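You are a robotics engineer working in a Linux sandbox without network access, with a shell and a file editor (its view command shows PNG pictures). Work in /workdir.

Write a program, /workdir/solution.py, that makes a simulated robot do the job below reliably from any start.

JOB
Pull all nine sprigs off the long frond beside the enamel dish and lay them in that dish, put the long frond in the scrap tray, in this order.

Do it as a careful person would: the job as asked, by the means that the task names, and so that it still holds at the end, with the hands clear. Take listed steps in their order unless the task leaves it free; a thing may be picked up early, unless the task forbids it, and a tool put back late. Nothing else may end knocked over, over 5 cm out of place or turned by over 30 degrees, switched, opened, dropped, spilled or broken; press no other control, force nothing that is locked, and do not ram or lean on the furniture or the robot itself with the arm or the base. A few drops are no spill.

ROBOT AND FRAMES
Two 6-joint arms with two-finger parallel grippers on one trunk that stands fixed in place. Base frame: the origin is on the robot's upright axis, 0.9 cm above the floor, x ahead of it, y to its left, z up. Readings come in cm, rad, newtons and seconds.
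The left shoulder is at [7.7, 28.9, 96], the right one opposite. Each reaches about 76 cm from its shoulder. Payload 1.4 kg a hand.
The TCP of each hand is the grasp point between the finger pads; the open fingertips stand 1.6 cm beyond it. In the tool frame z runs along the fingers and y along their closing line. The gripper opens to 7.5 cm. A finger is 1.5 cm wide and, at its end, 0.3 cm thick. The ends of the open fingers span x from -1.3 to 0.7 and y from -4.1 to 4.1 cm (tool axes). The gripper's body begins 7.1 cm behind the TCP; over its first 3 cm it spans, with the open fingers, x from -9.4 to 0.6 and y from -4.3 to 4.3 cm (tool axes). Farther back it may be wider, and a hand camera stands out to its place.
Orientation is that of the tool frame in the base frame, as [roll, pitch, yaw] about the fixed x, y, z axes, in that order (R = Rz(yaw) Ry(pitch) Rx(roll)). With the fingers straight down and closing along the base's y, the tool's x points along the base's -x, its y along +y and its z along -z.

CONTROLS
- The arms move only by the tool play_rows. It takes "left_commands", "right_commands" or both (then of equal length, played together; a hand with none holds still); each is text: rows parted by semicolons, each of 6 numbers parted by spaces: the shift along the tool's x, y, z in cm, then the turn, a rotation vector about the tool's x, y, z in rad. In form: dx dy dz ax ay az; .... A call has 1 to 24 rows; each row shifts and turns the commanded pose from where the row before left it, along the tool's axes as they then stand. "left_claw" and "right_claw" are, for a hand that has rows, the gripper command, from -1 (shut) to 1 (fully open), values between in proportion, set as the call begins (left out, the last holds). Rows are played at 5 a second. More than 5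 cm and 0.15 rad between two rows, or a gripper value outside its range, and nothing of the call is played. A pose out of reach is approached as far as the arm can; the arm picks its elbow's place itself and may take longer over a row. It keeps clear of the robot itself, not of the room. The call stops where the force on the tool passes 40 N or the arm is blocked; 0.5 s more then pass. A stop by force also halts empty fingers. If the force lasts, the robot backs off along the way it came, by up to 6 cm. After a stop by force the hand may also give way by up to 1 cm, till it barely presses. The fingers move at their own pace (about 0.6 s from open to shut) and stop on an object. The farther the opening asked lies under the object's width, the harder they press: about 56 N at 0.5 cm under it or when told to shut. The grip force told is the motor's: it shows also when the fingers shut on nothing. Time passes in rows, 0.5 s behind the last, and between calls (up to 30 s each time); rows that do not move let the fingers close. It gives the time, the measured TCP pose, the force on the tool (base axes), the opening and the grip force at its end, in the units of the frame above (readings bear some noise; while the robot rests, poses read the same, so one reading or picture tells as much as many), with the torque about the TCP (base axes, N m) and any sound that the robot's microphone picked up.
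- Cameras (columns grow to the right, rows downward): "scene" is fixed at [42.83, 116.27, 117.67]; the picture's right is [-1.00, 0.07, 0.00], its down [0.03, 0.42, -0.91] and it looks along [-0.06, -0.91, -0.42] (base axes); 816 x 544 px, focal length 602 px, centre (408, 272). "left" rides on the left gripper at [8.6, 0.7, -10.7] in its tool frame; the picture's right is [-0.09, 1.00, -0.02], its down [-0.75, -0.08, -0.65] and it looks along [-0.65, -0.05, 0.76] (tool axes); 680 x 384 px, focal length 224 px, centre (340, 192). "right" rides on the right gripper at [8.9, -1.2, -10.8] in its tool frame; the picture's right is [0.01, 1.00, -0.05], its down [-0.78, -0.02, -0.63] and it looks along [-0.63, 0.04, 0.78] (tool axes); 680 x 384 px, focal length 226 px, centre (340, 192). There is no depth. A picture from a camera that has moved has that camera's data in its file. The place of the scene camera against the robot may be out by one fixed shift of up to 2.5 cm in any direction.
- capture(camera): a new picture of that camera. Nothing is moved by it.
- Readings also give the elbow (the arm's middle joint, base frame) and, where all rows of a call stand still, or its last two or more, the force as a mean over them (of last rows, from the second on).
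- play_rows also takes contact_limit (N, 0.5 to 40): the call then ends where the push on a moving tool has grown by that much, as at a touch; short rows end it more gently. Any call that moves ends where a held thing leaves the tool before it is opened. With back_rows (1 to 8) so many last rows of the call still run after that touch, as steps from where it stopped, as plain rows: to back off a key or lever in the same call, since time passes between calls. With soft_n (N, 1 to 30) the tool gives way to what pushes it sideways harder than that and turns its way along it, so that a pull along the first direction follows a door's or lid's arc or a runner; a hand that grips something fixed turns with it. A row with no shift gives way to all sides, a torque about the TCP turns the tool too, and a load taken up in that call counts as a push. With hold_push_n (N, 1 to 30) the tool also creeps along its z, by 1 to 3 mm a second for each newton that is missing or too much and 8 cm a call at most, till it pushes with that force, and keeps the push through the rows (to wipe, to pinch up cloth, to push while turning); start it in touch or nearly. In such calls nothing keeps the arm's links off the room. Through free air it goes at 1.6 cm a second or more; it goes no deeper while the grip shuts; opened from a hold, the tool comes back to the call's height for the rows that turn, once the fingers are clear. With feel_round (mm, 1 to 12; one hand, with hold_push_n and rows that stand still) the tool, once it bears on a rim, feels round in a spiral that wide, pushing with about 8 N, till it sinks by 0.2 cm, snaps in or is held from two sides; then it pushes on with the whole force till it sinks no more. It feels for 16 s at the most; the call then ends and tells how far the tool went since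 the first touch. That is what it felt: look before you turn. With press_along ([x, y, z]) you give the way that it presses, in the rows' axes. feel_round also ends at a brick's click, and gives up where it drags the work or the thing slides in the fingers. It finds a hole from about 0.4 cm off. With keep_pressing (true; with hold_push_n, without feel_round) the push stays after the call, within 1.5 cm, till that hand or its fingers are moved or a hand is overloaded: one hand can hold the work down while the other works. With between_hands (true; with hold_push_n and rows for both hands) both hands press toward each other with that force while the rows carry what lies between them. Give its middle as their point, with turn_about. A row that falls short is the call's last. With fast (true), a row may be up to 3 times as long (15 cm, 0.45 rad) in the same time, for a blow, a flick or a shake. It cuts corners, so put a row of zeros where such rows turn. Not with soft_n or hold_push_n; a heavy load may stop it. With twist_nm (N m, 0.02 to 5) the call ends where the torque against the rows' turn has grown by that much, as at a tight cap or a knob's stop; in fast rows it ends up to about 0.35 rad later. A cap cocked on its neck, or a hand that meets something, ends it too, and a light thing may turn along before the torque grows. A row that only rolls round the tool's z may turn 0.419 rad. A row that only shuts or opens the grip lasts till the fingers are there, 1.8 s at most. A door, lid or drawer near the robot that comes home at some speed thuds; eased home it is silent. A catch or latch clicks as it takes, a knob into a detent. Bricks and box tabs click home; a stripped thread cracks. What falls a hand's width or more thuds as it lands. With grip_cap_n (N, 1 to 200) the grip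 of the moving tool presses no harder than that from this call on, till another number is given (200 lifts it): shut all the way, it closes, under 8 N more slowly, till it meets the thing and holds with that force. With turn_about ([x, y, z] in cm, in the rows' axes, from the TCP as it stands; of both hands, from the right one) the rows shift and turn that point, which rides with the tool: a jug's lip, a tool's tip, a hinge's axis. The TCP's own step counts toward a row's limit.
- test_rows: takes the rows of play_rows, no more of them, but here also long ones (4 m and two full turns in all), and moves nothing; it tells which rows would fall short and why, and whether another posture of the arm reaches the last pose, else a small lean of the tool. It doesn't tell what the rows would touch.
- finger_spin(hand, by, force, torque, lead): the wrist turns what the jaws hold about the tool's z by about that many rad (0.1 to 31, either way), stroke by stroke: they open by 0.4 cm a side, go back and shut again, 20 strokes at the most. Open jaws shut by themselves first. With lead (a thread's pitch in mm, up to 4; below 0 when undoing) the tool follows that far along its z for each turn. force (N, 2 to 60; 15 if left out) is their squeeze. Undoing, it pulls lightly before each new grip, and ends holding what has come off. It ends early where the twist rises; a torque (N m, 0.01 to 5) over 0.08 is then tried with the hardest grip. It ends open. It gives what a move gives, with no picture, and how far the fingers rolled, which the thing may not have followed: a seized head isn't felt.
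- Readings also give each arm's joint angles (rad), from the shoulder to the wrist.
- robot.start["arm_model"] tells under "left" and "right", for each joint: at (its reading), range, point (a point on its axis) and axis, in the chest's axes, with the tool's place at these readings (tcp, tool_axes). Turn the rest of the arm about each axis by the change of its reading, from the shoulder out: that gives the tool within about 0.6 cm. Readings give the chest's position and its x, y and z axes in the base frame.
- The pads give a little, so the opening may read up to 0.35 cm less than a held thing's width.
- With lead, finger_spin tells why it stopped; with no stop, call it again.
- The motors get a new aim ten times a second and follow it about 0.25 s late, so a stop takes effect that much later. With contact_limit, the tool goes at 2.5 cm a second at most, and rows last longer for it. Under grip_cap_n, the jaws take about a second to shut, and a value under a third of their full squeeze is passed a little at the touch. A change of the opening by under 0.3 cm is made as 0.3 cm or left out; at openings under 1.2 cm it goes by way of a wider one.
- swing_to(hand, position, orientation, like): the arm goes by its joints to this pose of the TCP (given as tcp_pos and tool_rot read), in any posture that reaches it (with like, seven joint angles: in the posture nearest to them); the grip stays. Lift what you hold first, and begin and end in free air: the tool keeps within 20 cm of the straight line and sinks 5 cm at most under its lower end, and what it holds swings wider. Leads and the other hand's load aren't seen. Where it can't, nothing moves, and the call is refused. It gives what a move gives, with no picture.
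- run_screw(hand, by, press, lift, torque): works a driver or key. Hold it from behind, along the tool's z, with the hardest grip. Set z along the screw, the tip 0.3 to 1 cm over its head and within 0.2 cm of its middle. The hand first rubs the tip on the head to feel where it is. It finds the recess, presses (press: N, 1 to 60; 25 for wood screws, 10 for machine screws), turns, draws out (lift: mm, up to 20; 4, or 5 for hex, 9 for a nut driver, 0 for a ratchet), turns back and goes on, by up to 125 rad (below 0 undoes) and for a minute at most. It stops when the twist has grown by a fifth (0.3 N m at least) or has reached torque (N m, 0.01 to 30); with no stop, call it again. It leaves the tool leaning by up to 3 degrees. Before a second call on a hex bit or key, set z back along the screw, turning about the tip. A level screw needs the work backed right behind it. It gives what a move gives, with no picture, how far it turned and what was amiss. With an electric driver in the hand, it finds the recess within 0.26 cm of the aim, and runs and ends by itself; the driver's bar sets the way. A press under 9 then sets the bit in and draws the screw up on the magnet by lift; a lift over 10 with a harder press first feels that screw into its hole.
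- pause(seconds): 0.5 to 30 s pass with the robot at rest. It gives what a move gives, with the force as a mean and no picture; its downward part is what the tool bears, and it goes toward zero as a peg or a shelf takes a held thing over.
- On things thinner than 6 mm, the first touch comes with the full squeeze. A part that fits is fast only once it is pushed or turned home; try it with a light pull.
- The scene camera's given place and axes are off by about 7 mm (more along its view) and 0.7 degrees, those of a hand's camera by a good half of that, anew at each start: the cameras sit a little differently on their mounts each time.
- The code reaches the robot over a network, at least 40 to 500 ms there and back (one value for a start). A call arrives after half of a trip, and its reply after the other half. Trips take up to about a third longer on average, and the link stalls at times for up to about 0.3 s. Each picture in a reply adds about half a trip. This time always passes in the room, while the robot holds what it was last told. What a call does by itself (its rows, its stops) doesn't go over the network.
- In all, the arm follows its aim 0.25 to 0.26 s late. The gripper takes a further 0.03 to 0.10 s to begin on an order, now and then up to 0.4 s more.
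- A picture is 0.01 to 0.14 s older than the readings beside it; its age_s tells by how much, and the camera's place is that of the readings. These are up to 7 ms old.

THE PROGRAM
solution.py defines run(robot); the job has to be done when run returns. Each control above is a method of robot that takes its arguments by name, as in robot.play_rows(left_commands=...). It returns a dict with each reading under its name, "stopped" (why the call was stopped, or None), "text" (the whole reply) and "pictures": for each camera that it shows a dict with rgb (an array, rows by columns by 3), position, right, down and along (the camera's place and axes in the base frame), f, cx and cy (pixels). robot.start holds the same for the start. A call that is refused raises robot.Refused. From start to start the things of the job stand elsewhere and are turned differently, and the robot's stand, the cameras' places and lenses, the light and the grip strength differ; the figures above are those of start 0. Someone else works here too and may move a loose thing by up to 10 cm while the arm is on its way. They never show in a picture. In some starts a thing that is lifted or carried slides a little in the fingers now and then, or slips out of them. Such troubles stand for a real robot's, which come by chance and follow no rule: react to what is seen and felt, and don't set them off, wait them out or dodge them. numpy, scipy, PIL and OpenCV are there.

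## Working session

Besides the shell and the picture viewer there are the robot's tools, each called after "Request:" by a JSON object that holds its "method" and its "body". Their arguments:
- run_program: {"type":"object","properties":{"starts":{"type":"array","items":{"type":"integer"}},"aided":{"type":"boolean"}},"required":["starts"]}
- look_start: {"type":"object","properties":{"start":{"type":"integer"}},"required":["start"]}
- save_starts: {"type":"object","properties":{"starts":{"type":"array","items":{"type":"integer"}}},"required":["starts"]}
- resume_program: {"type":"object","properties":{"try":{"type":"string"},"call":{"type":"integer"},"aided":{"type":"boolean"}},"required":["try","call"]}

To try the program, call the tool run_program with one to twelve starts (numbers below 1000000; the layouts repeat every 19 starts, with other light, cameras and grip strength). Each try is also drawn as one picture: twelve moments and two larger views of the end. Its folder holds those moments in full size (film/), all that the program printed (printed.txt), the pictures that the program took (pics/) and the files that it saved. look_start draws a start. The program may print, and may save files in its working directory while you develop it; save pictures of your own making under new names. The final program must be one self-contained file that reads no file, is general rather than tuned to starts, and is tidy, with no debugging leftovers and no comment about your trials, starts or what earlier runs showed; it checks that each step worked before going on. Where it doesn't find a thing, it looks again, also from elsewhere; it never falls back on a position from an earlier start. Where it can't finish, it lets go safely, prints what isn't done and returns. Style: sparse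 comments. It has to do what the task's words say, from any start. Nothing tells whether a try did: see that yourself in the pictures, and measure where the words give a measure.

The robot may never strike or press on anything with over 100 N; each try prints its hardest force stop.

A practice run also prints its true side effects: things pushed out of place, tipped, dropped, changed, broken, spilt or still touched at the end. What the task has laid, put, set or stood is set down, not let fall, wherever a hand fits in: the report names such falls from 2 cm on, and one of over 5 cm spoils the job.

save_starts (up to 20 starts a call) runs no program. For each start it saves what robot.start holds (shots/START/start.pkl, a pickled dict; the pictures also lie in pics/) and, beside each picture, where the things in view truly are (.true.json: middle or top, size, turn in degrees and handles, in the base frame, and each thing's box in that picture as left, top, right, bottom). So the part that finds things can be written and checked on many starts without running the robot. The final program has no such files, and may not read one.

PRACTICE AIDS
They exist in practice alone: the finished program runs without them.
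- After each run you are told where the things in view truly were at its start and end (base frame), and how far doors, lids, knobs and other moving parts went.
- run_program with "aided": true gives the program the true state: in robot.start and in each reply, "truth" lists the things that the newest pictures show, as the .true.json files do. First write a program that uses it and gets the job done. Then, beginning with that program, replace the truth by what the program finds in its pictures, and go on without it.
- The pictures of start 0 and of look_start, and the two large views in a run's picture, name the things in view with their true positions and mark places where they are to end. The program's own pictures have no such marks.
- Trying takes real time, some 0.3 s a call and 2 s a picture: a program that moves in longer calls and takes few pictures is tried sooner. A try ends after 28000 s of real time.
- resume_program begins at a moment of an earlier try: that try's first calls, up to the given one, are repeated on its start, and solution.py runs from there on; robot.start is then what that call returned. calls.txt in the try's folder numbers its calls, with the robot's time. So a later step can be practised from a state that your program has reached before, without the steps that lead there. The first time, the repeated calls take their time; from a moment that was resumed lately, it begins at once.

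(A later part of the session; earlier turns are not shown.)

View /workdir/v/a.png

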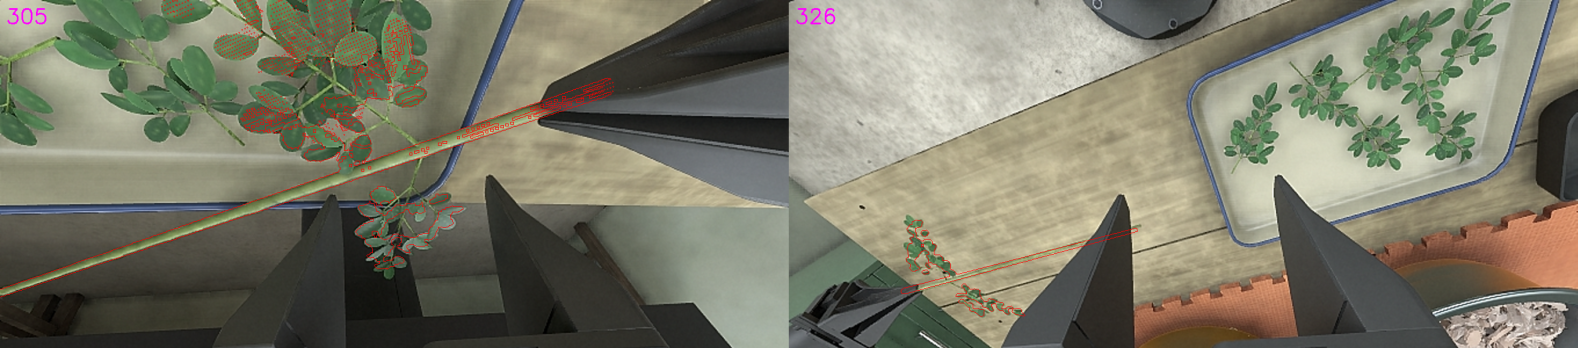

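```bash
cd /workdir; wc -l parts/*; cat parts/p1_geom.py parts/p2_arm.py
```

```text
  227 parts/p1_geom.py
  217 parts/p2_arm.py
  208 parts/p3_vessel.py
  270 parts/p4_frond.py
  207 parts/p5_plan.py
  548 parts/p6_job.py
 1677 total
"""Pull the sprigs off the frond, lay them in the enamel dish, put the stem in the scrap tray.

The right hand learns the frond's shape from several pictures and holds it by its butt just
over the dish. The left hand lines up on one sprig after another by its own camera, pulls it
off and lays it down; then it takes the bare stem over. Lengths are in cm, angles in rad.
"""
import contextlib
import itertools

import cv2
import numpy as np
from scipy import ndimage
from scipy.optimize import least_squares
from scipy.spatial.transform import Rotation

UP = np.array([0.0, 0.0, 1.0])
FINGERS_DOWN = np.diag([-1.0, 1.0, -1.0])
FULL_OPENING = 7.5
# Places in the tool frame.
FINGERTIP, FINGER_POINT = np.array([0.0, 0.0, 1.6]), np.array([0.7, 0.0, 1.6])
PAD, CAMERA = np.array([-0.6, 0.0, -0.2]), np.array([8.8, 0.0, -10.8])


class Setback(Exception):
    """A step did not work out."""


# ---------------------------------------------------------------- geometry

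def unit(v):
    v = np.asarray(v, float)
    return v / (np.linalg.norm(v, axis=-1, keepdims=True) + 1e-12)


def dot(a, b):
    return (a * b).sum(-1)


def wrap(angle):
    return (angle + np.pi) % (2 * np.pi) - np.pi


def heading(angle):
    return np.array([np.cos(angle), np.sin(angle), 0.0])


def rot(vector):
    return cv2.Rodrigues(np.array(vector, float))[0]


def rotvec(matrix):
    return Rotation.from_matrix(matrix).as_rotvec()


def lifted(xy, z=0.0):
    xy = np.asarray(xy, float)
    return np.concatenate([xy, np.full(xy.shape[:-1] + (1,), z)], -1)


def convex(xy):
    return cv2.convexHull(np.float32(xy))[:, 0].astype(float)


def plane_grid(x_range, y_range, per_cm, z=0.0):
    x, y = np.meshgrid(np.arange(*x_range, 1 / per_cm), np.arange(*y_range, 1 / per_cm))
    return np.dstack([x, y, np.full_like(x, z)])


def blur(image, sigma):
    return cv2.GaussianBlur(np.float32(image), (0, 0), sigma)


def disc(radius):
    return cv2.getStructuringElement(cv2.MORPH_ELLIPSE, (2 * int(round(radius)) + 1,) * 2)


def softened(residuals, scale):
    return residuals / np.sqrt(1 + (residuals / scale) ** 2)


class Pose:
    def __init__(self, p=(0.0, 0.0, 0.0), R=np.eye(3)):
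        self.p, self.R = np.array(p, float), np.array(R, float)

    @staticmethod
    def level(p, yaw):
        return Pose(p, rot(yaw * UP))

    def __call__(self, points):
        return np.asarray(points, float) @ self.R.T + self.p

    def __matmul__(self, other):
        return Pose(self(other.p), self.R @ other.R)

    @property
    def inverse(self):
        return Pose(-self.p @ self.R, self.R.T)

    @property
    def yaw(self):
        return np.arctan2(self.R[1, 0], self.R[0, 0])

    def shifted(self, by):
        return Pose(self.p + by, self.R)

    def turned(self, vector, about):
        turn = rot(vector)
        return Pose(about + turn @ (self.p - about), turn @ self.R)


def hand_at(spot, yaw, lean=0.0, side_lean=0.0, part=FINGERTIP):
    """Tool pose with a part of the hand at a spot and the camera looking toward yaw."""
    R = rot(yaw * UP) @ rot([side_lean, 0, 0]) @ rot([0, -lean, 0]) @ FINGERS_DOWN
    return Pose(spot - R @ part, R)


def squared(tool):
    """The tool rolled about its pads so that both fingers are at one height."""
    across = tool.R[:, 1]
    return tool.turned(np.cross(across, unit(across * [1, 1, 0])), tool(PAD))


def hovering(tool, z):
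    return tool.shifted((z - tool(FINGER_POINT)[2]) * UP)


def hand_yaw(tool):
    return np.arctan2(-tool.R[1, 0] - tool.R[0, 1], tool.R[1, 1] - tool.R[0, 0])


def hand_path(start, goal, step, turn):
    """Poses along a straight line; the hand turns by way of facing ahead, as its wrist needs."""
    yaws = hand_yaw(start), hand_yaw(goal)
    first, last = (rot(-yaw * UP) @ pose.R for yaw, pose in zip(yaws, (start, goal)))
    tilt = rotvec(first.T @ last)
    angle = np.linalg.norm(first @ tilt + (yaws[1] - yaws[0]) * UP)
    count = int(np.ceil(max(np.linalg.norm(goal.p - start.p) / step, angle / turn, 1)))
    return [Pose(start.p + part * (goal.p - start.p), rot(yaw * UP) @ first @ rot(part * tilt))
            for part, yaw in zip(np.linspace(0, 1, count + 1), np.linspace(*yaws, count + 1))]


class HandShape:
    """Boxes in the tool frame round the fingers, body, wrist and camera."""

    BEHIND_FINGERS = slice(2, None)

    def __init__(self, opening):
        half = opening / 2
        boxes = np.array([
            [-3.0, 0.7, half + 0.9, -1.2, 1.0], [-6.0, 0.7, min(half + 2.0, 4.8), -4.0, -1.2],
            [-8.5, 0.7, min(half + 3.0, 4.8), -7.1, -4.0], [-9.5, 0.7, 4.6, -10.2, -7.1],
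            [-8.0, -0.8, 3.6, -15.0, -10.2], [-10.0, 1.2, 5.6, -28.0, -15.0],
            [7.0, 10.6, 2.6, -12.6, -9.0], [0.0, 7.0, 1.2, -12.5, -10.0]])
        self.low = np.c_[boxes[:, 0], -boxes[:, 2], boxes[:, 3]]
        self.high = np.c_[boxes[:, 1], boxes[:, 2], boxes[:, 4]]
        parts = np.array(list(itertools.product((0, 0.5, 1), repeat=3)))
        self.points = (self.low[:, None] + parts * (self.high - self.low)[:, None]).reshape(-1, 3)

    def distance(self, tool, points, boxes=slice(None)):
        local = tool.inverse(points)[:, None]
        outside = np.maximum(self.low[boxes] - local, local - self.high[boxes])
        inside = np.minimum(outside.max(-1), 0)
        return (np.linalg.norm(np.maximum(outside, 0), axis=-1) + inside).min()


class Chain:
    """Closed-form inverse kinematics of one arm."""

    LEAST_ELBOW = 0.70

    def __init__(self, start, side):
        model = start["arm_model"][side]
        chest = Pose(start["chest position"], np.array(start["chest axes"]).T)
        limits = np.array(model["range"], float)
        free = limits[:, 1] > limits[:, 0]
        self.low, self.high = limits[free].T.copy()
        self.low[2] = self.LEAST_ELBOW
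        points = chest(model["point"])[free]
        axes = (np.array(model["axis"], float) @ chest.R.T)[free]
        tool = chest @ Pose(model["tcp"], np.array(model["tool_axes"]).T)
        wrist = points[5] + axes[5] * dot(points[4] - points[5], axes[5])
        self.base = np.r_[points[0, :2], points[1, 2]]
        self.offset = np.linalg.norm(points[1] - self.base)
        self.links = np.linalg.norm(np.diff(np.vstack([points[1:4], wrist]), axis=0), axis=1)
        self.wrist = tool.inverse(wrist)
        _, _, pitch, _, sway = self.wrist_frame(tool.p, tool.R)
        self.signs = np.sign(dot(axes, np.array([UP, pitch, pitch, pitch, sway, -tool.R[:, 2]])))
        self.zero = 0.0
        self.zero = np.array(model["at"], float)[free] - self.joints(tool.p, tool.R)

    def wrist_frame(self, p, R):
        wrist = p + R @ self.wrist - self.base
        radial = unit(wrist * [1, 1, 0])
        pitch = np.cross(UP, radial)
        link = unit(R[..., 2] - pitch * dot(R[..., 2], pitch)[..., None])
        return wrist, radial, pitch, link, np.cross(link, pitch)

    def joints(self, p, R):
        wrist, radial, pitch, link, sway = self.wrist_frame(p, R)
        upper, fore, last = self.links
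        end = wrist - last * link
        out, up = dot(end, radial) - self.offset, end[..., 2]
        cosine = (out ** 2 + up ** 2 - upper ** 2 - fore ** 2) / (2 * upper * fore)
        elbow = np.arccos(np.clip(cosine, -1, 1)) - np.maximum(cosine - 1, 0)
        shoulder = np.arctan2(out, up) - np.arctan2(fore * np.sin(elbow), upper + fore * np.cos(elbow))
        return self.zero + self.signs * np.stack([
            np.arctan2(radial[..., 1], radial[..., 0]), shoulder, elbow,
            np.pi - np.arctan2(dot(link, radial), -link[..., 2]) - shoulder - elbow,
            np.arcsin(np.clip(dot(R[..., 2], pitch), -1, 1)),
            np.arctan2(-dot(sway, R[..., 1]), -dot(sway, R[..., 0]))], -1)

    def slack(self, p, R):
        """Angle left to the nearest joint limit or to the robot's chest; below zero the pose is out of reach."""
        q, camera = self.joints(p, R), p + R @ CAMERA - self.base
        off_chest = np.maximum(camera[..., 0] - 12, camera[..., 2] + 8.5) / 12
        return np.minimum(np.minimum(q - self.low, self.high - q).min(-1), off_chest)

    def drawn_in(self, pose):
        """The pose itself, or the nearest one toward the shoulder that is within reach."""
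        spots = pose.p + np.outer(np.arange(0, 16, 0.2), unit((self.base - pose.p) * [1, 1, 0]))
        return Pose(spots[(self.slack(spots, pose.R) > 0).argmax()], pose.R)

    def wrist_axes(self, tool):
        _, _, pitch, _, sway = self.wrist_frame(tool.p, tool.R)
        return np.array([pitch, sway, tool.R[:, 2]])


# ---------------------------------------------------------------- robot

MOST_ROWS = 24


def stated_camera(picture):
    axes = np.array([picture[name] for name in ("right", "down", "along")], float).T
    return Pose(picture["position"], Rotation.from_matrix(axes).as_matrix())


class View:
    """One picture with its camera, and colour measures balanced on the grey gripper."""

    def __init__(self, picture, camera, tool, opening, wrist_axes):
        self.picture, self.camera, self.tool = picture, camera, tool
        self.opening, self.wrist_axes = opening, wrist_axes
        self.f = float(picture["f"])
        self.centre = np.array([picture["cx"], picture["cy"]], float) - 0.5
        self.rgb = np.asarray(picture["rgb"])  #dbg
        logs = np.log(blur(picture["rgb"], 0.6) + 8)
        self.light = logs @ np.float32([0.4, 0.4, 0.2])
        body = tool(plane_grid((-8.6, -7.4), (-2.5, 2.5), 4, 0.3)[..., ::-1])
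        grey = np.nanmedian(self.sample(logs, body).reshape(-1, 3), 0)
        logs -= grey
        self.green = logs @ np.float32([-0.75, 1, -0.25])
        self.blue = logs @ np.float32([-0.6, -0.4, 1])
        self.leaf = np.clip((self.green - 0.08) / 0.26, 0, 1)
        ridge = cv2.morphologyEx(blur(self.green, 0.8), cv2.MORPH_TOPHAT, disc(9))
        self.stalk = np.clip((ridge - 0.04) / 0.08, 0, 1) * (cv2.dilate(self.green, disc(2)) < 0.29)
        self.clutter = np.zeros(self.leaf.shape, bool)
        dull = (np.abs(blur(self.green, 1)) < 0.12) & (np.abs(blur(self.blue, 1)) < 0.13)
        self.light -= grey.mean()
        dull &= self.light < 0.45
        self.near_hand = self.hand_outline()
        self.hidden = cv2.morphologyEx(np.uint8(dull), cv2.MORPH_OPEN, disc(1)) & self.near_hand

    def hand_outline(self):
        mask = np.zeros(self.light.shape, np.uint8)
        half = self.opening / 2
        parts = [list(itertools.product((-9.5, 1.0), (-6, 6), (-11.5, -6.6)))]
        for side in (-1, 1):
            ends = itertools.product((-1.6, 1.1), (side * (half - 0.5), side * (half + 0.9)), (2.1,))
            roots = itertools.product((-9.5, 1.1), (side * (half - 0.5), side * (half + 4)), (-7.1,))
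            parts.append(list(ends) + list(roots))
        for corners in parts:
            cv2.fillConvexPoly(mask, np.int32(convex(self.pixels(self.tool(corners)))), 1)
        return mask

    def pixels(self, points):
        local = self.camera.inverse(points)
        return self.centre + self.f * local[..., :2] / np.maximum(local[..., 2:], 0.05)

    def rays(self, pixels):
        return unit(lifted((pixels - self.centre) / self.f, 1.0) @ self.camera.R.T)

    def sample(self, image, points):
        """The image at a grid of points in the room; nan outside the picture."""
        return cv2.remap(np.float32(image), np.float32(self.pixels(points)), None,
                         cv2.INTER_LINEAR, borderValue=(np.nan,) * 4)

    def unhidden(self, image, margin=1):
        return np.where(cv2.dilate(self.hidden, disc(margin)) > 0, np.nan, image)

    def uncluttered(self, image, margin=1):
        return np.where(self.clutter, np.nan, self.unhidden(image, margin))


class Arm:
    """Moves one arm in poses that allow for the measured skew of its wrist."""

    def __init__(self, robot, side):
        self.robot, self.side, self.other = robot, side, None
        self.chain = Chain(robot.start, side)
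        self.skew = np.zeros(3)
        self.camera_shift = np.zeros(3)
        self.pops, self.opening, self.last_full = 0, FULL_OPENING, None
        self.read(robot.start)
        self.command = self.reading
        self.mount = self.reading.inverse @ stated_camera(robot.start["pictures"][side])

    def read(self, reply):
        angles = reply[self.side + "_tool_rot"]
        self.reading = Pose(reply[self.side + "_tcp_pos"], Rotation.from_euler("xyz", angles).as_matrix())
        if not self.empty:
            self.last_full = self.pose
        self.opening = float(reply[self.side + "_gripper_width"])
        self.pops += sum(line.count("pop") for line in reply["text"].splitlines() if line.startswith("heard:"))

    def skewed(self, pose, way=1):
        return pose.turned(way * self.skew @ self.chain.wrist_axes(pose), pose.p)

    @property
    def pose(self):
        return self.skewed(self.reading)

    @property
    def empty(self):
        return self.opening < 0.1

    @property
    def aim(self):
        return self.skewed(self.command)

    def slack(self, pose):
        pose = self.skewed(pose, -1)
        return float(self.chain.slack(pose.p, pose.R))

    def bearing(self, spot):
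        return np.arctan2(spot[1] - self.chain.base[1], spot[0] - self.chain.base[0])

    def play(self, rows, **options):
        text = "; ".join(" ".join(f"{value:.5f}" for value in row) for row in rows)
        reply = self.robot.play_rows(**{self.side + "_commands": text}, **options)
        self.read(reply)
        self.other.read(reply)
        for row in rows:
            self.command = self.command @ Pose(row[:3], rot(row[3:]))
        if reply["stopped"] or "out of reach" in reply["text"]:
            note("     SHORT", reply["stopped"] or [line for line in reply["text"].splitlines() if "out of reach" in line][0][55:])  #dbg
            self.command = self.reading
        if reply["stopped"]:
            raise Setback(f"the {self.side} arm stopped: {reply['stopped']}")

    def move(self, pose, speed=16.0, via=()):
        path = [self.command]
        for goal in (*via, pose):
            for waypoint in hand_path(path[-1], self.skewed(goal, -1), speed / 5, min(0.13, 0.012 * speed))[1:]:
                path += hand_path(path[-1], self.chain.drawn_in(waypoint), 4.5, 0.145)[1:]
        rows = [np.r_[(b.p - a.p) @ a.R, rotvec(a.R.T @ b.R)] for a, b in itertools.pairwise(path)]
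        for first in range(0, len(rows), MOST_ROWS):
            self.play(rows[first:first + MOST_ROWS])
        if np.linalg.norm(self.reading.p - self.command.p) > 1.4: note("     SHORT", self.side, self.reading.p - self.command.p, self.slack(pose))  #dbg

    def shift(self, by, speed=6.0):
        self.move(self.aim.shifted(by), speed)

    def settle(self, pose, speed=6.0, within=0.12, tries=3):
        """Go to a pose and work off the lag that the joints' friction leaves."""
        if np.linalg.norm(pose.p - self.pose.p) > 1.5:
            self.move(pose.shifted(0.25 * UP * (pose.p[2] > self.pose.p[2] - 1)), speed)
        for attempt in range(tries):
            miss = pose.p - self.pose.p
            turn = np.linalg.norm(rotvec(self.aim.R.T @ pose.R))
            if np.abs(miss).max() < within and turn < 0.015:
                break
            lead = np.clip(self.aim.p + miss * (0.8 if attempt > 1 else 1) - pose.p, -1.3, 1.3)
            self.move(pose.shifted(lead), speed)

    def touch_down(self, deepest):
        """Sink in small steps till the hand stops following, then take the push off."""
        held_up = 0
        while self.command.p[2] > deepest - 1.2 and held_up < 2:
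            before = self.reading.p[2]
            self.shift(-0.25 * UP)
            stuck = before - self.reading.p[2] < 0.07 and self.reading.p[2] - self.command.p[2] > 0.3
            held_up = held_up + 1 if stuck else 0
        self.shift((self.reading.p[2] - self.command.p[2] - 0.15) * UP)
        note("   touched", held_up == 2, self.reading.p[2] - deepest)  #dbg

    def park(self, height):
        pose = hand_at(lifted(self.chain.base[:2] * [1, 1.3] + [28, 0], height), 0)
        if np.linalg.norm(pose.p - self.pose.p) > 3:
            self.move(pose)

    def open(self, width):
        claw = float(np.clip(2 * width / FULL_OPENING - 1, -1, 1))
        for _ in range(3):
            if abs(self.opening - min(width, FULL_OPENING)) > 0.3:
                self.play([np.zeros(6)], **{self.side + "_claw": claw})

    def grip(self, force):
        """Shut the jaws with that force; gives the opening once they have come to rest."""
        self.play([np.zeros(6)] * 4, grip_cap_n=force, **{self.side + "_claw": -1})
        for _ in range(3):
            before = self.opening
            self.play([np.zeros(6)] * 2)
            if abs(self.opening - before) < 0.12:
                break
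        return self.opening

    def look(self):
        return self.view(self.robot.capture(camera=self.side)["pictures"][self.side])

    def calibrate(self, views):
        """Put the camera's mount right by the fingertips; gives the views anew."""
        shift = fingertip_shift(views)
        if shift is None or np.abs(self.camera_shift + shift).max() > 2:
            raise Setback(f"the {self.side} fingertips weren't made out")
        self.camera_shift = self.camera_shift + shift
        note("   camera shift", self.side, self.camera_shift)  #dbg
        return [self.view(view.picture) for view in views]

    def view(self, picture):
        self.reading = stated_camera(picture) @ self.mount.inverse
        tool = self.pose
        camera = tool @ self.mount.shifted(self.camera_shift)
        return View(picture, camera, tool, self.opening, self.chain.wrist_axes(tool))

    def viewpoint(self, spot, yaw, height, ahead=0.35):
        """A reachable pose whose camera, that high over a spot, sees it that far off the tool's z."""
        bearing = self.bearing(spot)
        yaw = bearing + np.clip(wrap(yaw - bearing), -1.8, 1.8)
        for lean in np.arange(-0.15, 1.0, 0.05):
            R = rot(lean * heading(bearing - np.pi / 2)) @ rot(yaw * UP) @ FINGERS_DOWN
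            ray = R @ [-np.sin(ahead), 0, np.cos(ahead)]
            pose = Pose(spot + ray * height / ray[2] - R @ CAMERA, R)
            if self.slack(pose) > 0.06:
                return pose
        return None

    def look_at(self, spot, yaw, height, ahead=0.35):
        pose = self.viewpoint(np.asarray(spot, float), yaw, height, ahead)
        if pose is not None:
            self.move(pose)
        return self.look()
```

```bash
cd /workdir; cat parts/p4_frond.py
```

```text
# ---------------------------------------------------------------- the frond's shape and pose

STEM_LENGTH, STEM_RADIUS, SPRIG_HEIGHT = 33.0, 0.3, 1.8
STEM_MIDDLE = np.array([STEM_LENGTH / 2, 0, STEM_RADIUS])
# Frond frame: from under the butt, x along the stem. Roughly where each sprig joins and has its middle.
SPRIG_ROOTS = np.outer([7.0, 7.0, 14.4, 14.4, 21.9, 21.9, 28.8, 28.8, STEM_LENGTH], [1, 0])
SPRIG_MIDDLES = np.array([[9.5, -5], [9, 5], [17, -4.5], [16.5, 5], [24.5, -4], [25, 4],
                          [32, -3.5], [32, 3], [38, 0]])
SPRIG_DIRECTIONS = lifted(unit(SPRIG_MIDDLES - SPRIG_ROOTS))
POINTS_PER_CM = 14


def sprig_distances(xy):
    along = SPRIG_DIRECTIONS[:, :2]
    offset = xy[..., None, :] - SPRIG_MIDDLES
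    return np.linalg.norm(offset - np.clip(dot(offset, along), -1, 1)[..., None] * along, axis=-1)


def spot_frond(view, near, sprigs, yaw=None):
    """Rough pose of a frond with the given sprigs that lies somewhere round a spot on the bench, or None."""
    middle = np.array([STEM_LENGTH / 2, 0, SPRIG_HEIGHT / 3])

    def contrast(inner, outer):
        return inner / max(inner.sum(), 1) - 1.5 * outer / max(outer.sum(), 1)

    def template(xy):
        xy = xy + middle[:2]
        sprig = sprig_distances(xy)[..., sprigs].min(-1, initial=99)
        stem = np.hypot(xy[..., 0] - np.clip(xy[..., 0], 0, STEM_LENGTH), xy[..., 1])
        return np.dstack([contrast(sprig < 1.9, (sprig > 2.9) & (sprig < 6)), contrast(stem < 0.6, (stem > 1) & (stem < 2))])

    grid = near + plane_grid((-32, 32), (-42, 42), 2.5, middle[2])
    evidence = view.sample(blur(np.dstack([view.leaf, view.stalk]) * ~view.clutter[..., None], 1), grid)
    favour = 1 / (1 + (np.linalg.norm(grid - near, axis=-1) / 28) ** 4)
    yaws = np.arange(-np.pi, np.pi, 0.05) if yaw is None else yaw + np.arange(-1.2, 1.2, 0.03)
    score, pose = best_placement(evidence, grid, template, yaws, favour)
    note("   spot", score, pose.p, np.degrees(pose.yaw))  #dbg
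    return pose @ Pose(-middle) if score > (0.35 if sprigs else 0.13) else None


def follow_features(views, grid):
    """Pixels of the same spots in several views, matched on a plane grid; nan where not seen."""
    textures, leaves, masks = [], [], []
    for view in views:
        light = view.sample(view.unhidden(view.light, 2), grid)
        good = np.isfinite(light) & (unit(view.camera.p - grid)[..., 2] > 0.55)
        light = np.where(np.isfinite(light), light, np.nanmedian(light))
        light -= blur(light, 6)
        textures.append(np.uint8(np.clip(128 + 45 * light / np.sqrt(blur(light ** 2, 8) + 1e-3), 0, 255)))
        leaves.append(blur(np.nan_to_num(view.sample(view.leaf, grid)) * good, 3))
        masks.append(cv2.erode(np.uint8(good), disc(7)))
    flow = dict(winSize=(13, 13), maxLevel=2, flags=cv2.OPTFLOW_USE_INITIAL_FLOW)
    steps = np.array([grid[0, 1], grid[1, 0]]) - grid[0, 0]
    tracks = []
    for texture, leaf, mask in zip(textures, leaves, masks):
        spots = cv2.goodFeaturesToTrack(texture, 160, 0.05, 8, mask=mask, blockSize=7)
        if spots is None:
            continue
        spots, seen = spots[:, 0], []
        for view, other, other_leaf, other_mask in zip(views, textures, leaves, masks):
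            shift = np.float32(cv2.minMaxLoc(cv2.matchTemplate(np.pad(other_leaf, 30), leaf, cv2.TM_CCORR))[3]) - 30
            there, found, error = cv2.calcOpticalFlowPyrLK(texture, other, spots, spots + shift, **flow)
            back = cv2.calcOpticalFlowPyrLK(other, texture, there, there - shift, **flow)[0]
            good = (found[:, 0] > 0) & (error[:, 0] < 22) & (np.linalg.norm(back - spots, axis=1) < 0.5)
            good &= ndimage.map_coordinates(other_mask, there.T[::-1], order=0) > 0
            seen.append(np.where(good[:, None], view.pixels(grid[0, 0] + there @ steps), np.nan))
        tracks += [track for track in np.stack(seen, 1) if np.isfinite(track[:, 0]).sum() >= 3]
    if len(tracks) < 100:
        raise Setback("the pictures of the frond don't match")
    return np.array(tracks)


def adjust_cameras(views, stated, tracks, x):
    """Bundle adjustment that keeps the cameras near their stated poses; gives the well-fixed points."""
    seen = np.isfinite(tracks[..., 0])

    def triangulate(x):
        for view, camera, own in zip(views, stated, x[3:].reshape(-1, 6)):
            turn = 0.07 * x[:3] @ view.wrist_axes + 0.012 * own[:3]
            view.camera = camera.turned(turn, view.tool.p).shifted(0.3 * own[3:])
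        rays = np.stack([view.rays(np.nan_to_num(tracks[:, i])) for i, view in enumerate(views)], 1)
        across = (np.eye(3) - rays[..., None] * rays[..., None, :]) * seen[..., None, None]
        centres = np.einsum("tvij,vj->ti", across, [view.camera.p for view in views])
        points = np.linalg.solve(across.sum(1), centres[..., None])[..., 0]
        return points, np.nan_to_num(np.stack([view.pixels(points) for view in views], 1) - tracks)

    def misses(x, tolerance):
        errors = triangulate(x)[1]
        errors = errors / np.sqrt(1 + (errors ** 2).sum((1, 2), keepdims=True) / tolerance ** 2)
        return np.r_[errors[seen].ravel() / 0.4, x]

    for tolerance in (15, 4, 1.1):
        x = least_squares(misses, x, args=(tolerance,), max_nfev=6).x
    points, errors = triangulate(x)
    return x, points[np.abs(errors).max((1, 2)) < 0.6]


def consensus(views, images, grid):
    """What most views see at the points of a grid, and how much they disagree."""
    samples = np.array([view.sample(image, grid) for view, image in zip(views, images)])
    steepness = np.float32([unit(view.camera.p - grid)[..., 2] for view in views])
    weights = trust = steepness ** 4 * np.isfinite(samples[..., 0]) + 1e-6
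    samples = np.nan_to_num(samples)
    for _ in range(3):
        mean = (samples * trust[..., None]).sum(0) / trust.sum(0)[..., None]
        apart = ((samples - mean) ** 2).sum(-1)
        trust = weights / (apart + 0.02)
    return mean, (weights * apart / (apart + 0.04)).sum(0) / weights.sum(0)


class Frond:
    """The leaves of each sprig as points in the frond's frame, learnt from views of it on the bench."""

    def __init__(self, views, rough):
        stated = [view.camera for view in views]
        x = np.zeros(3 + 6 * len(views))
        for _ in range(2):
            tracks = follow_features(views, rough(plane_grid((-5, 45), (-13, 13), 10, 0.5)))
            x, points = adjust_cameras(views, stated, tracks, x)
        note("   BA", len(tracks), len(points), np.degrees(0.07 * x[:3]), np.abs(x[3:]).max())  #dbg
        self.skew = 0.07 * x[:3]
        bench = self.bench_plane(views, points, rough)
        images = [np.dstack([view.unhidden(2 * view.green, 2), view.light]) for view in views]
        whole = bench(plane_grid((-3, 43), (-11, 11), 4))
        for view, image in zip(views, images):
            image -= np.nanmedian(view.sample(image, whole)[view.sample(view.unhidden(view.leaf), whole) < 0.1], 0)
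        self.pose = self.stem_line(views, images, bench)
        self.sweep(views, images)
        cloud = self.cloud(range(len(SPRIG_ROOTS)))
        note("   learnt likeness", np.array([likeness(*compare(view, self.pose, *cloud, 0.1)[2:]) for view in views]))  #dbg
        if min(likeness(*compare(view, self.pose, *cloud, 0.1)[2:]) for view in views) < 0.75:
            raise Setback("the frond moved while it was looked at")

    @staticmethod
    def bench_plane(views, points, rough):
        leafy = np.nanmedian([view.sample(cv2.dilate(view.leaf, disc(4)), points[None])[0] for view in views], 0)
        local = rough.inverse(points[leafy < 0.2]) - [20, 0, 0]
        if len(local) < 10:
            raise Setback("the bench under the frond wasn't made out")

        def misses(k):
            return np.r_[softened((local[:, 2] - local[:, :2] @ k[:2] - k[2]) / 0.1, 1.5), k[:2] / 0.02]

        plane = least_squares(misses, [0, 0, np.median(local[:, 2])]).x
        note("   plane", np.degrees(plane[:2]), plane[2], len(local), np.median(np.abs(misses(plane))))  #dbg
        return rough @ Pose().turned([plane[1], -plane[0], 0], np.array([20, 0, 0])).shifted(plane[2] * UP)

    @staticmethod
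    def stem_line(views, images, bench):
        grid = plane_grid((-6, 30), (-3, 3), 20, STEM_RADIUS)
        colour = consensus(views, images, bench(grid))[0]
        pale_green = np.clip(colour[..., 0], 0, 0.3) * np.clip(2 + colour[..., 1] / 0.25, 0, 1)
        ridge = blur(pale_green, 2)
        ridge -= (np.roll(ridge, 10, 0) + np.roll(ridge, -10, 0)) / 2
        along, columns = grid[0, :, 0], np.arange(grid.shape[1])
        lines = np.array([np.linspace(*ends, len(along)).round().astype(int)
                          for ends in itertools.product(range(len(grid)), repeat=2)])
        rows = lines[ridge[lines, columns].sum(1).argmax()]
        profile = ridge[rows, columns][along < 6]
        end = np.cumsum(profile - np.median(profile[-50:]) / 2).argmin()
        butt, ahead = grid[rows[end], end], grid[rows[-1], -1] - grid[rows[0], 0]
        note("   stem", butt, ridge[rows, columns].mean(), np.median(profile[-50:]))  #dbg
        return bench @ Pose.level(butt - STEM_RADIUS * UP, np.arctan2(ahead[1], ahead[0]))

    def sweep(self, views, images):
        """Give each spot of the frond the height at which the views agree best on its colour."""
        grid = plane_grid((3, 43), (-11, 11), POINTS_PER_CM)
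        least = np.full(grid.shape[:2], np.inf)
        green = np.zeros_like(least)
        for height in np.arange(0, 2.4, 0.12):
            colour, discord = consensus(views, images, self.pose(lifted(grid[..., :2], height)))
            discord = blur(discord, POINTS_PER_CM / 4) + blur(discord, 1) / 4
            better = discord < least
            least[better], green[better], grid[better, 2] = discord[better], colour[better, 0], height
        on_stem = (np.abs(grid[..., 1]) < 0.45) & (grid[..., 0] < STEM_LENGTH)
        leafy = np.uint8(green > np.where(on_stem, 0.8, 0.55) * np.percentile(green, 95))
        leafy = cv2.morphologyEx(leafy, cv2.MORPH_OPEN, disc(2)) > 0
        self.debug = grid, green, leafy  #dbg
        points, patch = grid[leafy], ndimage.label(leafy)[0][leafy]
        distance = sprig_distances(points[:, :2])
        votes = np.zeros((patch.max() + 1, len(SPRIG_ROOTS)))
        np.add.at(votes, (patch, distance.argmin(1)), 1)
        owner = np.where(votes[patch] > 0.25 * votes[patch].max(1, keepdims=True), distance, np.inf).argmin(1)
        self.leaves = [points[(owner == i) & (distance[:, i] < 4.3)] for i in range(len(SPRIG_ROOTS))]
        if min(len(leaves) for leaves in self.leaves) < 3 * POINTS_PER_CM ** 2:
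            raise Setback("not every sprig was seen")
        self.hulls = [convex(np.vstack([leaves[:, :2], root])) for leaves, root in zip(self.leaves, SPRIG_ROOTS)]

    def cloud(self, sprigs):
        """Points on the stem and the given sprigs, the area that each stands for, and which are leaf."""
        along, around = np.meshgrid(np.arange(0, STEM_LENGTH, 0.1), np.linspace(0, 2 * np.pi, 12, endpoint=False))
        radius = STEM_RADIUS * (1 - 0.55 * along / STEM_LENGTH)
        stem = np.dstack([along, radius * np.cos(around), STEM_RADIUS + radius * np.sin(around)]).reshape(-1, 3)
        points = np.vstack([stem] + [self.leaves[i] for i in sprigs])
        areas = np.full(len(points), POINTS_PER_CM ** -2.0)
        areas[:len(stem)] = 0.2 * radius.ravel() / len(around)
        return points, areas, np.arange(len(points)) >= len(stem)

    def outline(self, sprigs):
        """Points along the top of the stem and round the top of the given sprigs."""
        stem = lifted(np.outer(np.arange(0, STEM_LENGTH, 0.2), [1, 0]), 2 * STEM_RADIUS)
        return np.vstack([stem] + [polygon_points(self.hulls[i]) + SPRIG_HEIGHT * UP for i in sprigs])

    def track(self, view, pose, sprigs, about, spread):
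        """Refine a pose until the drawn frond covers the pictured one; also tells how well it does.

        spread is the doubt about the pose: shifts along and turns about the frond's axes at a point.
        """
        cloud, x = self.cloud(sprigs), np.zeros(6)
        for softness in np.geomspace(1.3, 0.1, 16):
            now = pose @ Pose().turned(x[3:], about).shifted(x[:3])
            where, slope, drawn, seen, share = compare(view, now, *cloud, softness)
            change = -np.c_[slope, np.cross(where - about, slope)]
            weight = 80 * share / ((0.25 * drawn.max(initial=0.01)) ** 2 + (seen - drawn) ** 2)
            x += np.linalg.solve(np.diag(spread ** -2) + change.T * weight @ change,
                                 change.T * weight @ (seen - drawn) - x / spread ** 2)
        self.last = [x]  #dbg
        return pose @ Pose().turned(x[3:], about).shifted(x[:3]), likeness(drawn, seen, share)

    def leafiness(self, view, pose):
        """How leafy each sprig's place looks; nan where it is mostly hidden or seen too flatly."""
        image = np.where(view.clutter | view.near_hand, np.nan, view.leaf)
        values = np.full(len(self.leaves), np.nan)
        for sprig, leaves in enumerate(map(pose, self.leaves)):
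            seen = view.sample(image, leaves[None])
            if np.isfinite(seen).mean() > 0.4 and unit(view.camera.p - leaves.mean(0))[2] > 0.55:
                values[sprig] = np.nanmean(seen)
        return values


def polygon_points(corners, step=0.1):
    sides = [np.linspace(a, b, int(np.linalg.norm(b - a) / step) + 1, endpoint=False)
             for a, b in zip(corners, np.roll(corners, -1, 0))]
    return lifted(np.vstack(sides))


def likeness(drawn, seen, share):
    return share @ (drawn * seen) / np.sqrt((share @ drawn ** 2) * (share @ seen ** 2) + 1e-4)


def compare(view, pose, points, areas, is_leaf, softness):
    """Draw a cloud as the view would show it, and blur drawing and picture by softness (cm).

    For pixels near the drawing: their place and the drawing's slope in the cloud's frame,
    both values, and the share that each should have in a fit.
    """
    image, tones = (view.leaf, np.where(is_leaf, 1, 0.35)) if is_leaf.any() else (view.stalk, np.ones(len(points)))
    camera = pose.inverse @ view.camera
    depth = camera.inverse(points)[:, 2]
    pixels = np.round(view.pixels(pose(points))).astype(int)
    inside = (pixels >= 0).all(1) & (pixels < image.shape[::-1]).all(1) & (depth > 3)
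    if not inside.any():
        return np.zeros((0, 3)), np.zeros((0, 3)), np.zeros(0), np.zeros(0), np.zeros(0)
    covers = areas * (view.f / depth) ** 2 * np.where(is_leaf, np.abs(camera.p - points)[:, 2] / depth + 0.1, 1)
    cover, toned, deep = (
        blur(np.bincount(pixels[inside] @ [1, image.shape[1]], (covers * value)[inside], image.size)
             .reshape(image.shape), 0.7) for value in (1, tones, depth))
    drawn = toned / np.maximum(cover, 1)
    clear = np.isfinite(view.uncluttered(image, 2))
    sigma = np.clip(softness * view.f / np.percentile(depth[inside], 20), 1, 20)
    every = np.s_[::int(sigma), ::int(sigma)]
    slope = blur(np.dstack(np.gradient(drawn)[::-1]) * clear[..., None], sigma)[every]
    drawn, seen, cover, deep = np.moveaxis(
        blur(np.dstack([drawn, np.where(clear, image, drawn), cover, deep]), sigma)[every], -1, 0)
    near = (cover > 0.01 * cover.max()) & clear[every]
    rays = (np.argwhere(near)[:, ::-1] * int(sigma) - view.centre) / view.f
    local = lifted(rays, 1.0) * (deep[near] / cover[near])[:, None]
    slope = np.c_[slope[near], -dot(slope[near], rays)] * view.f / local[:, 2:]
    share = np.linalg.norm(local, axis=1) ** -2
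    return camera(local), slope @ camera.R.T, drawn[near], seen[near], share / (share.sum() + 1e-3)
```

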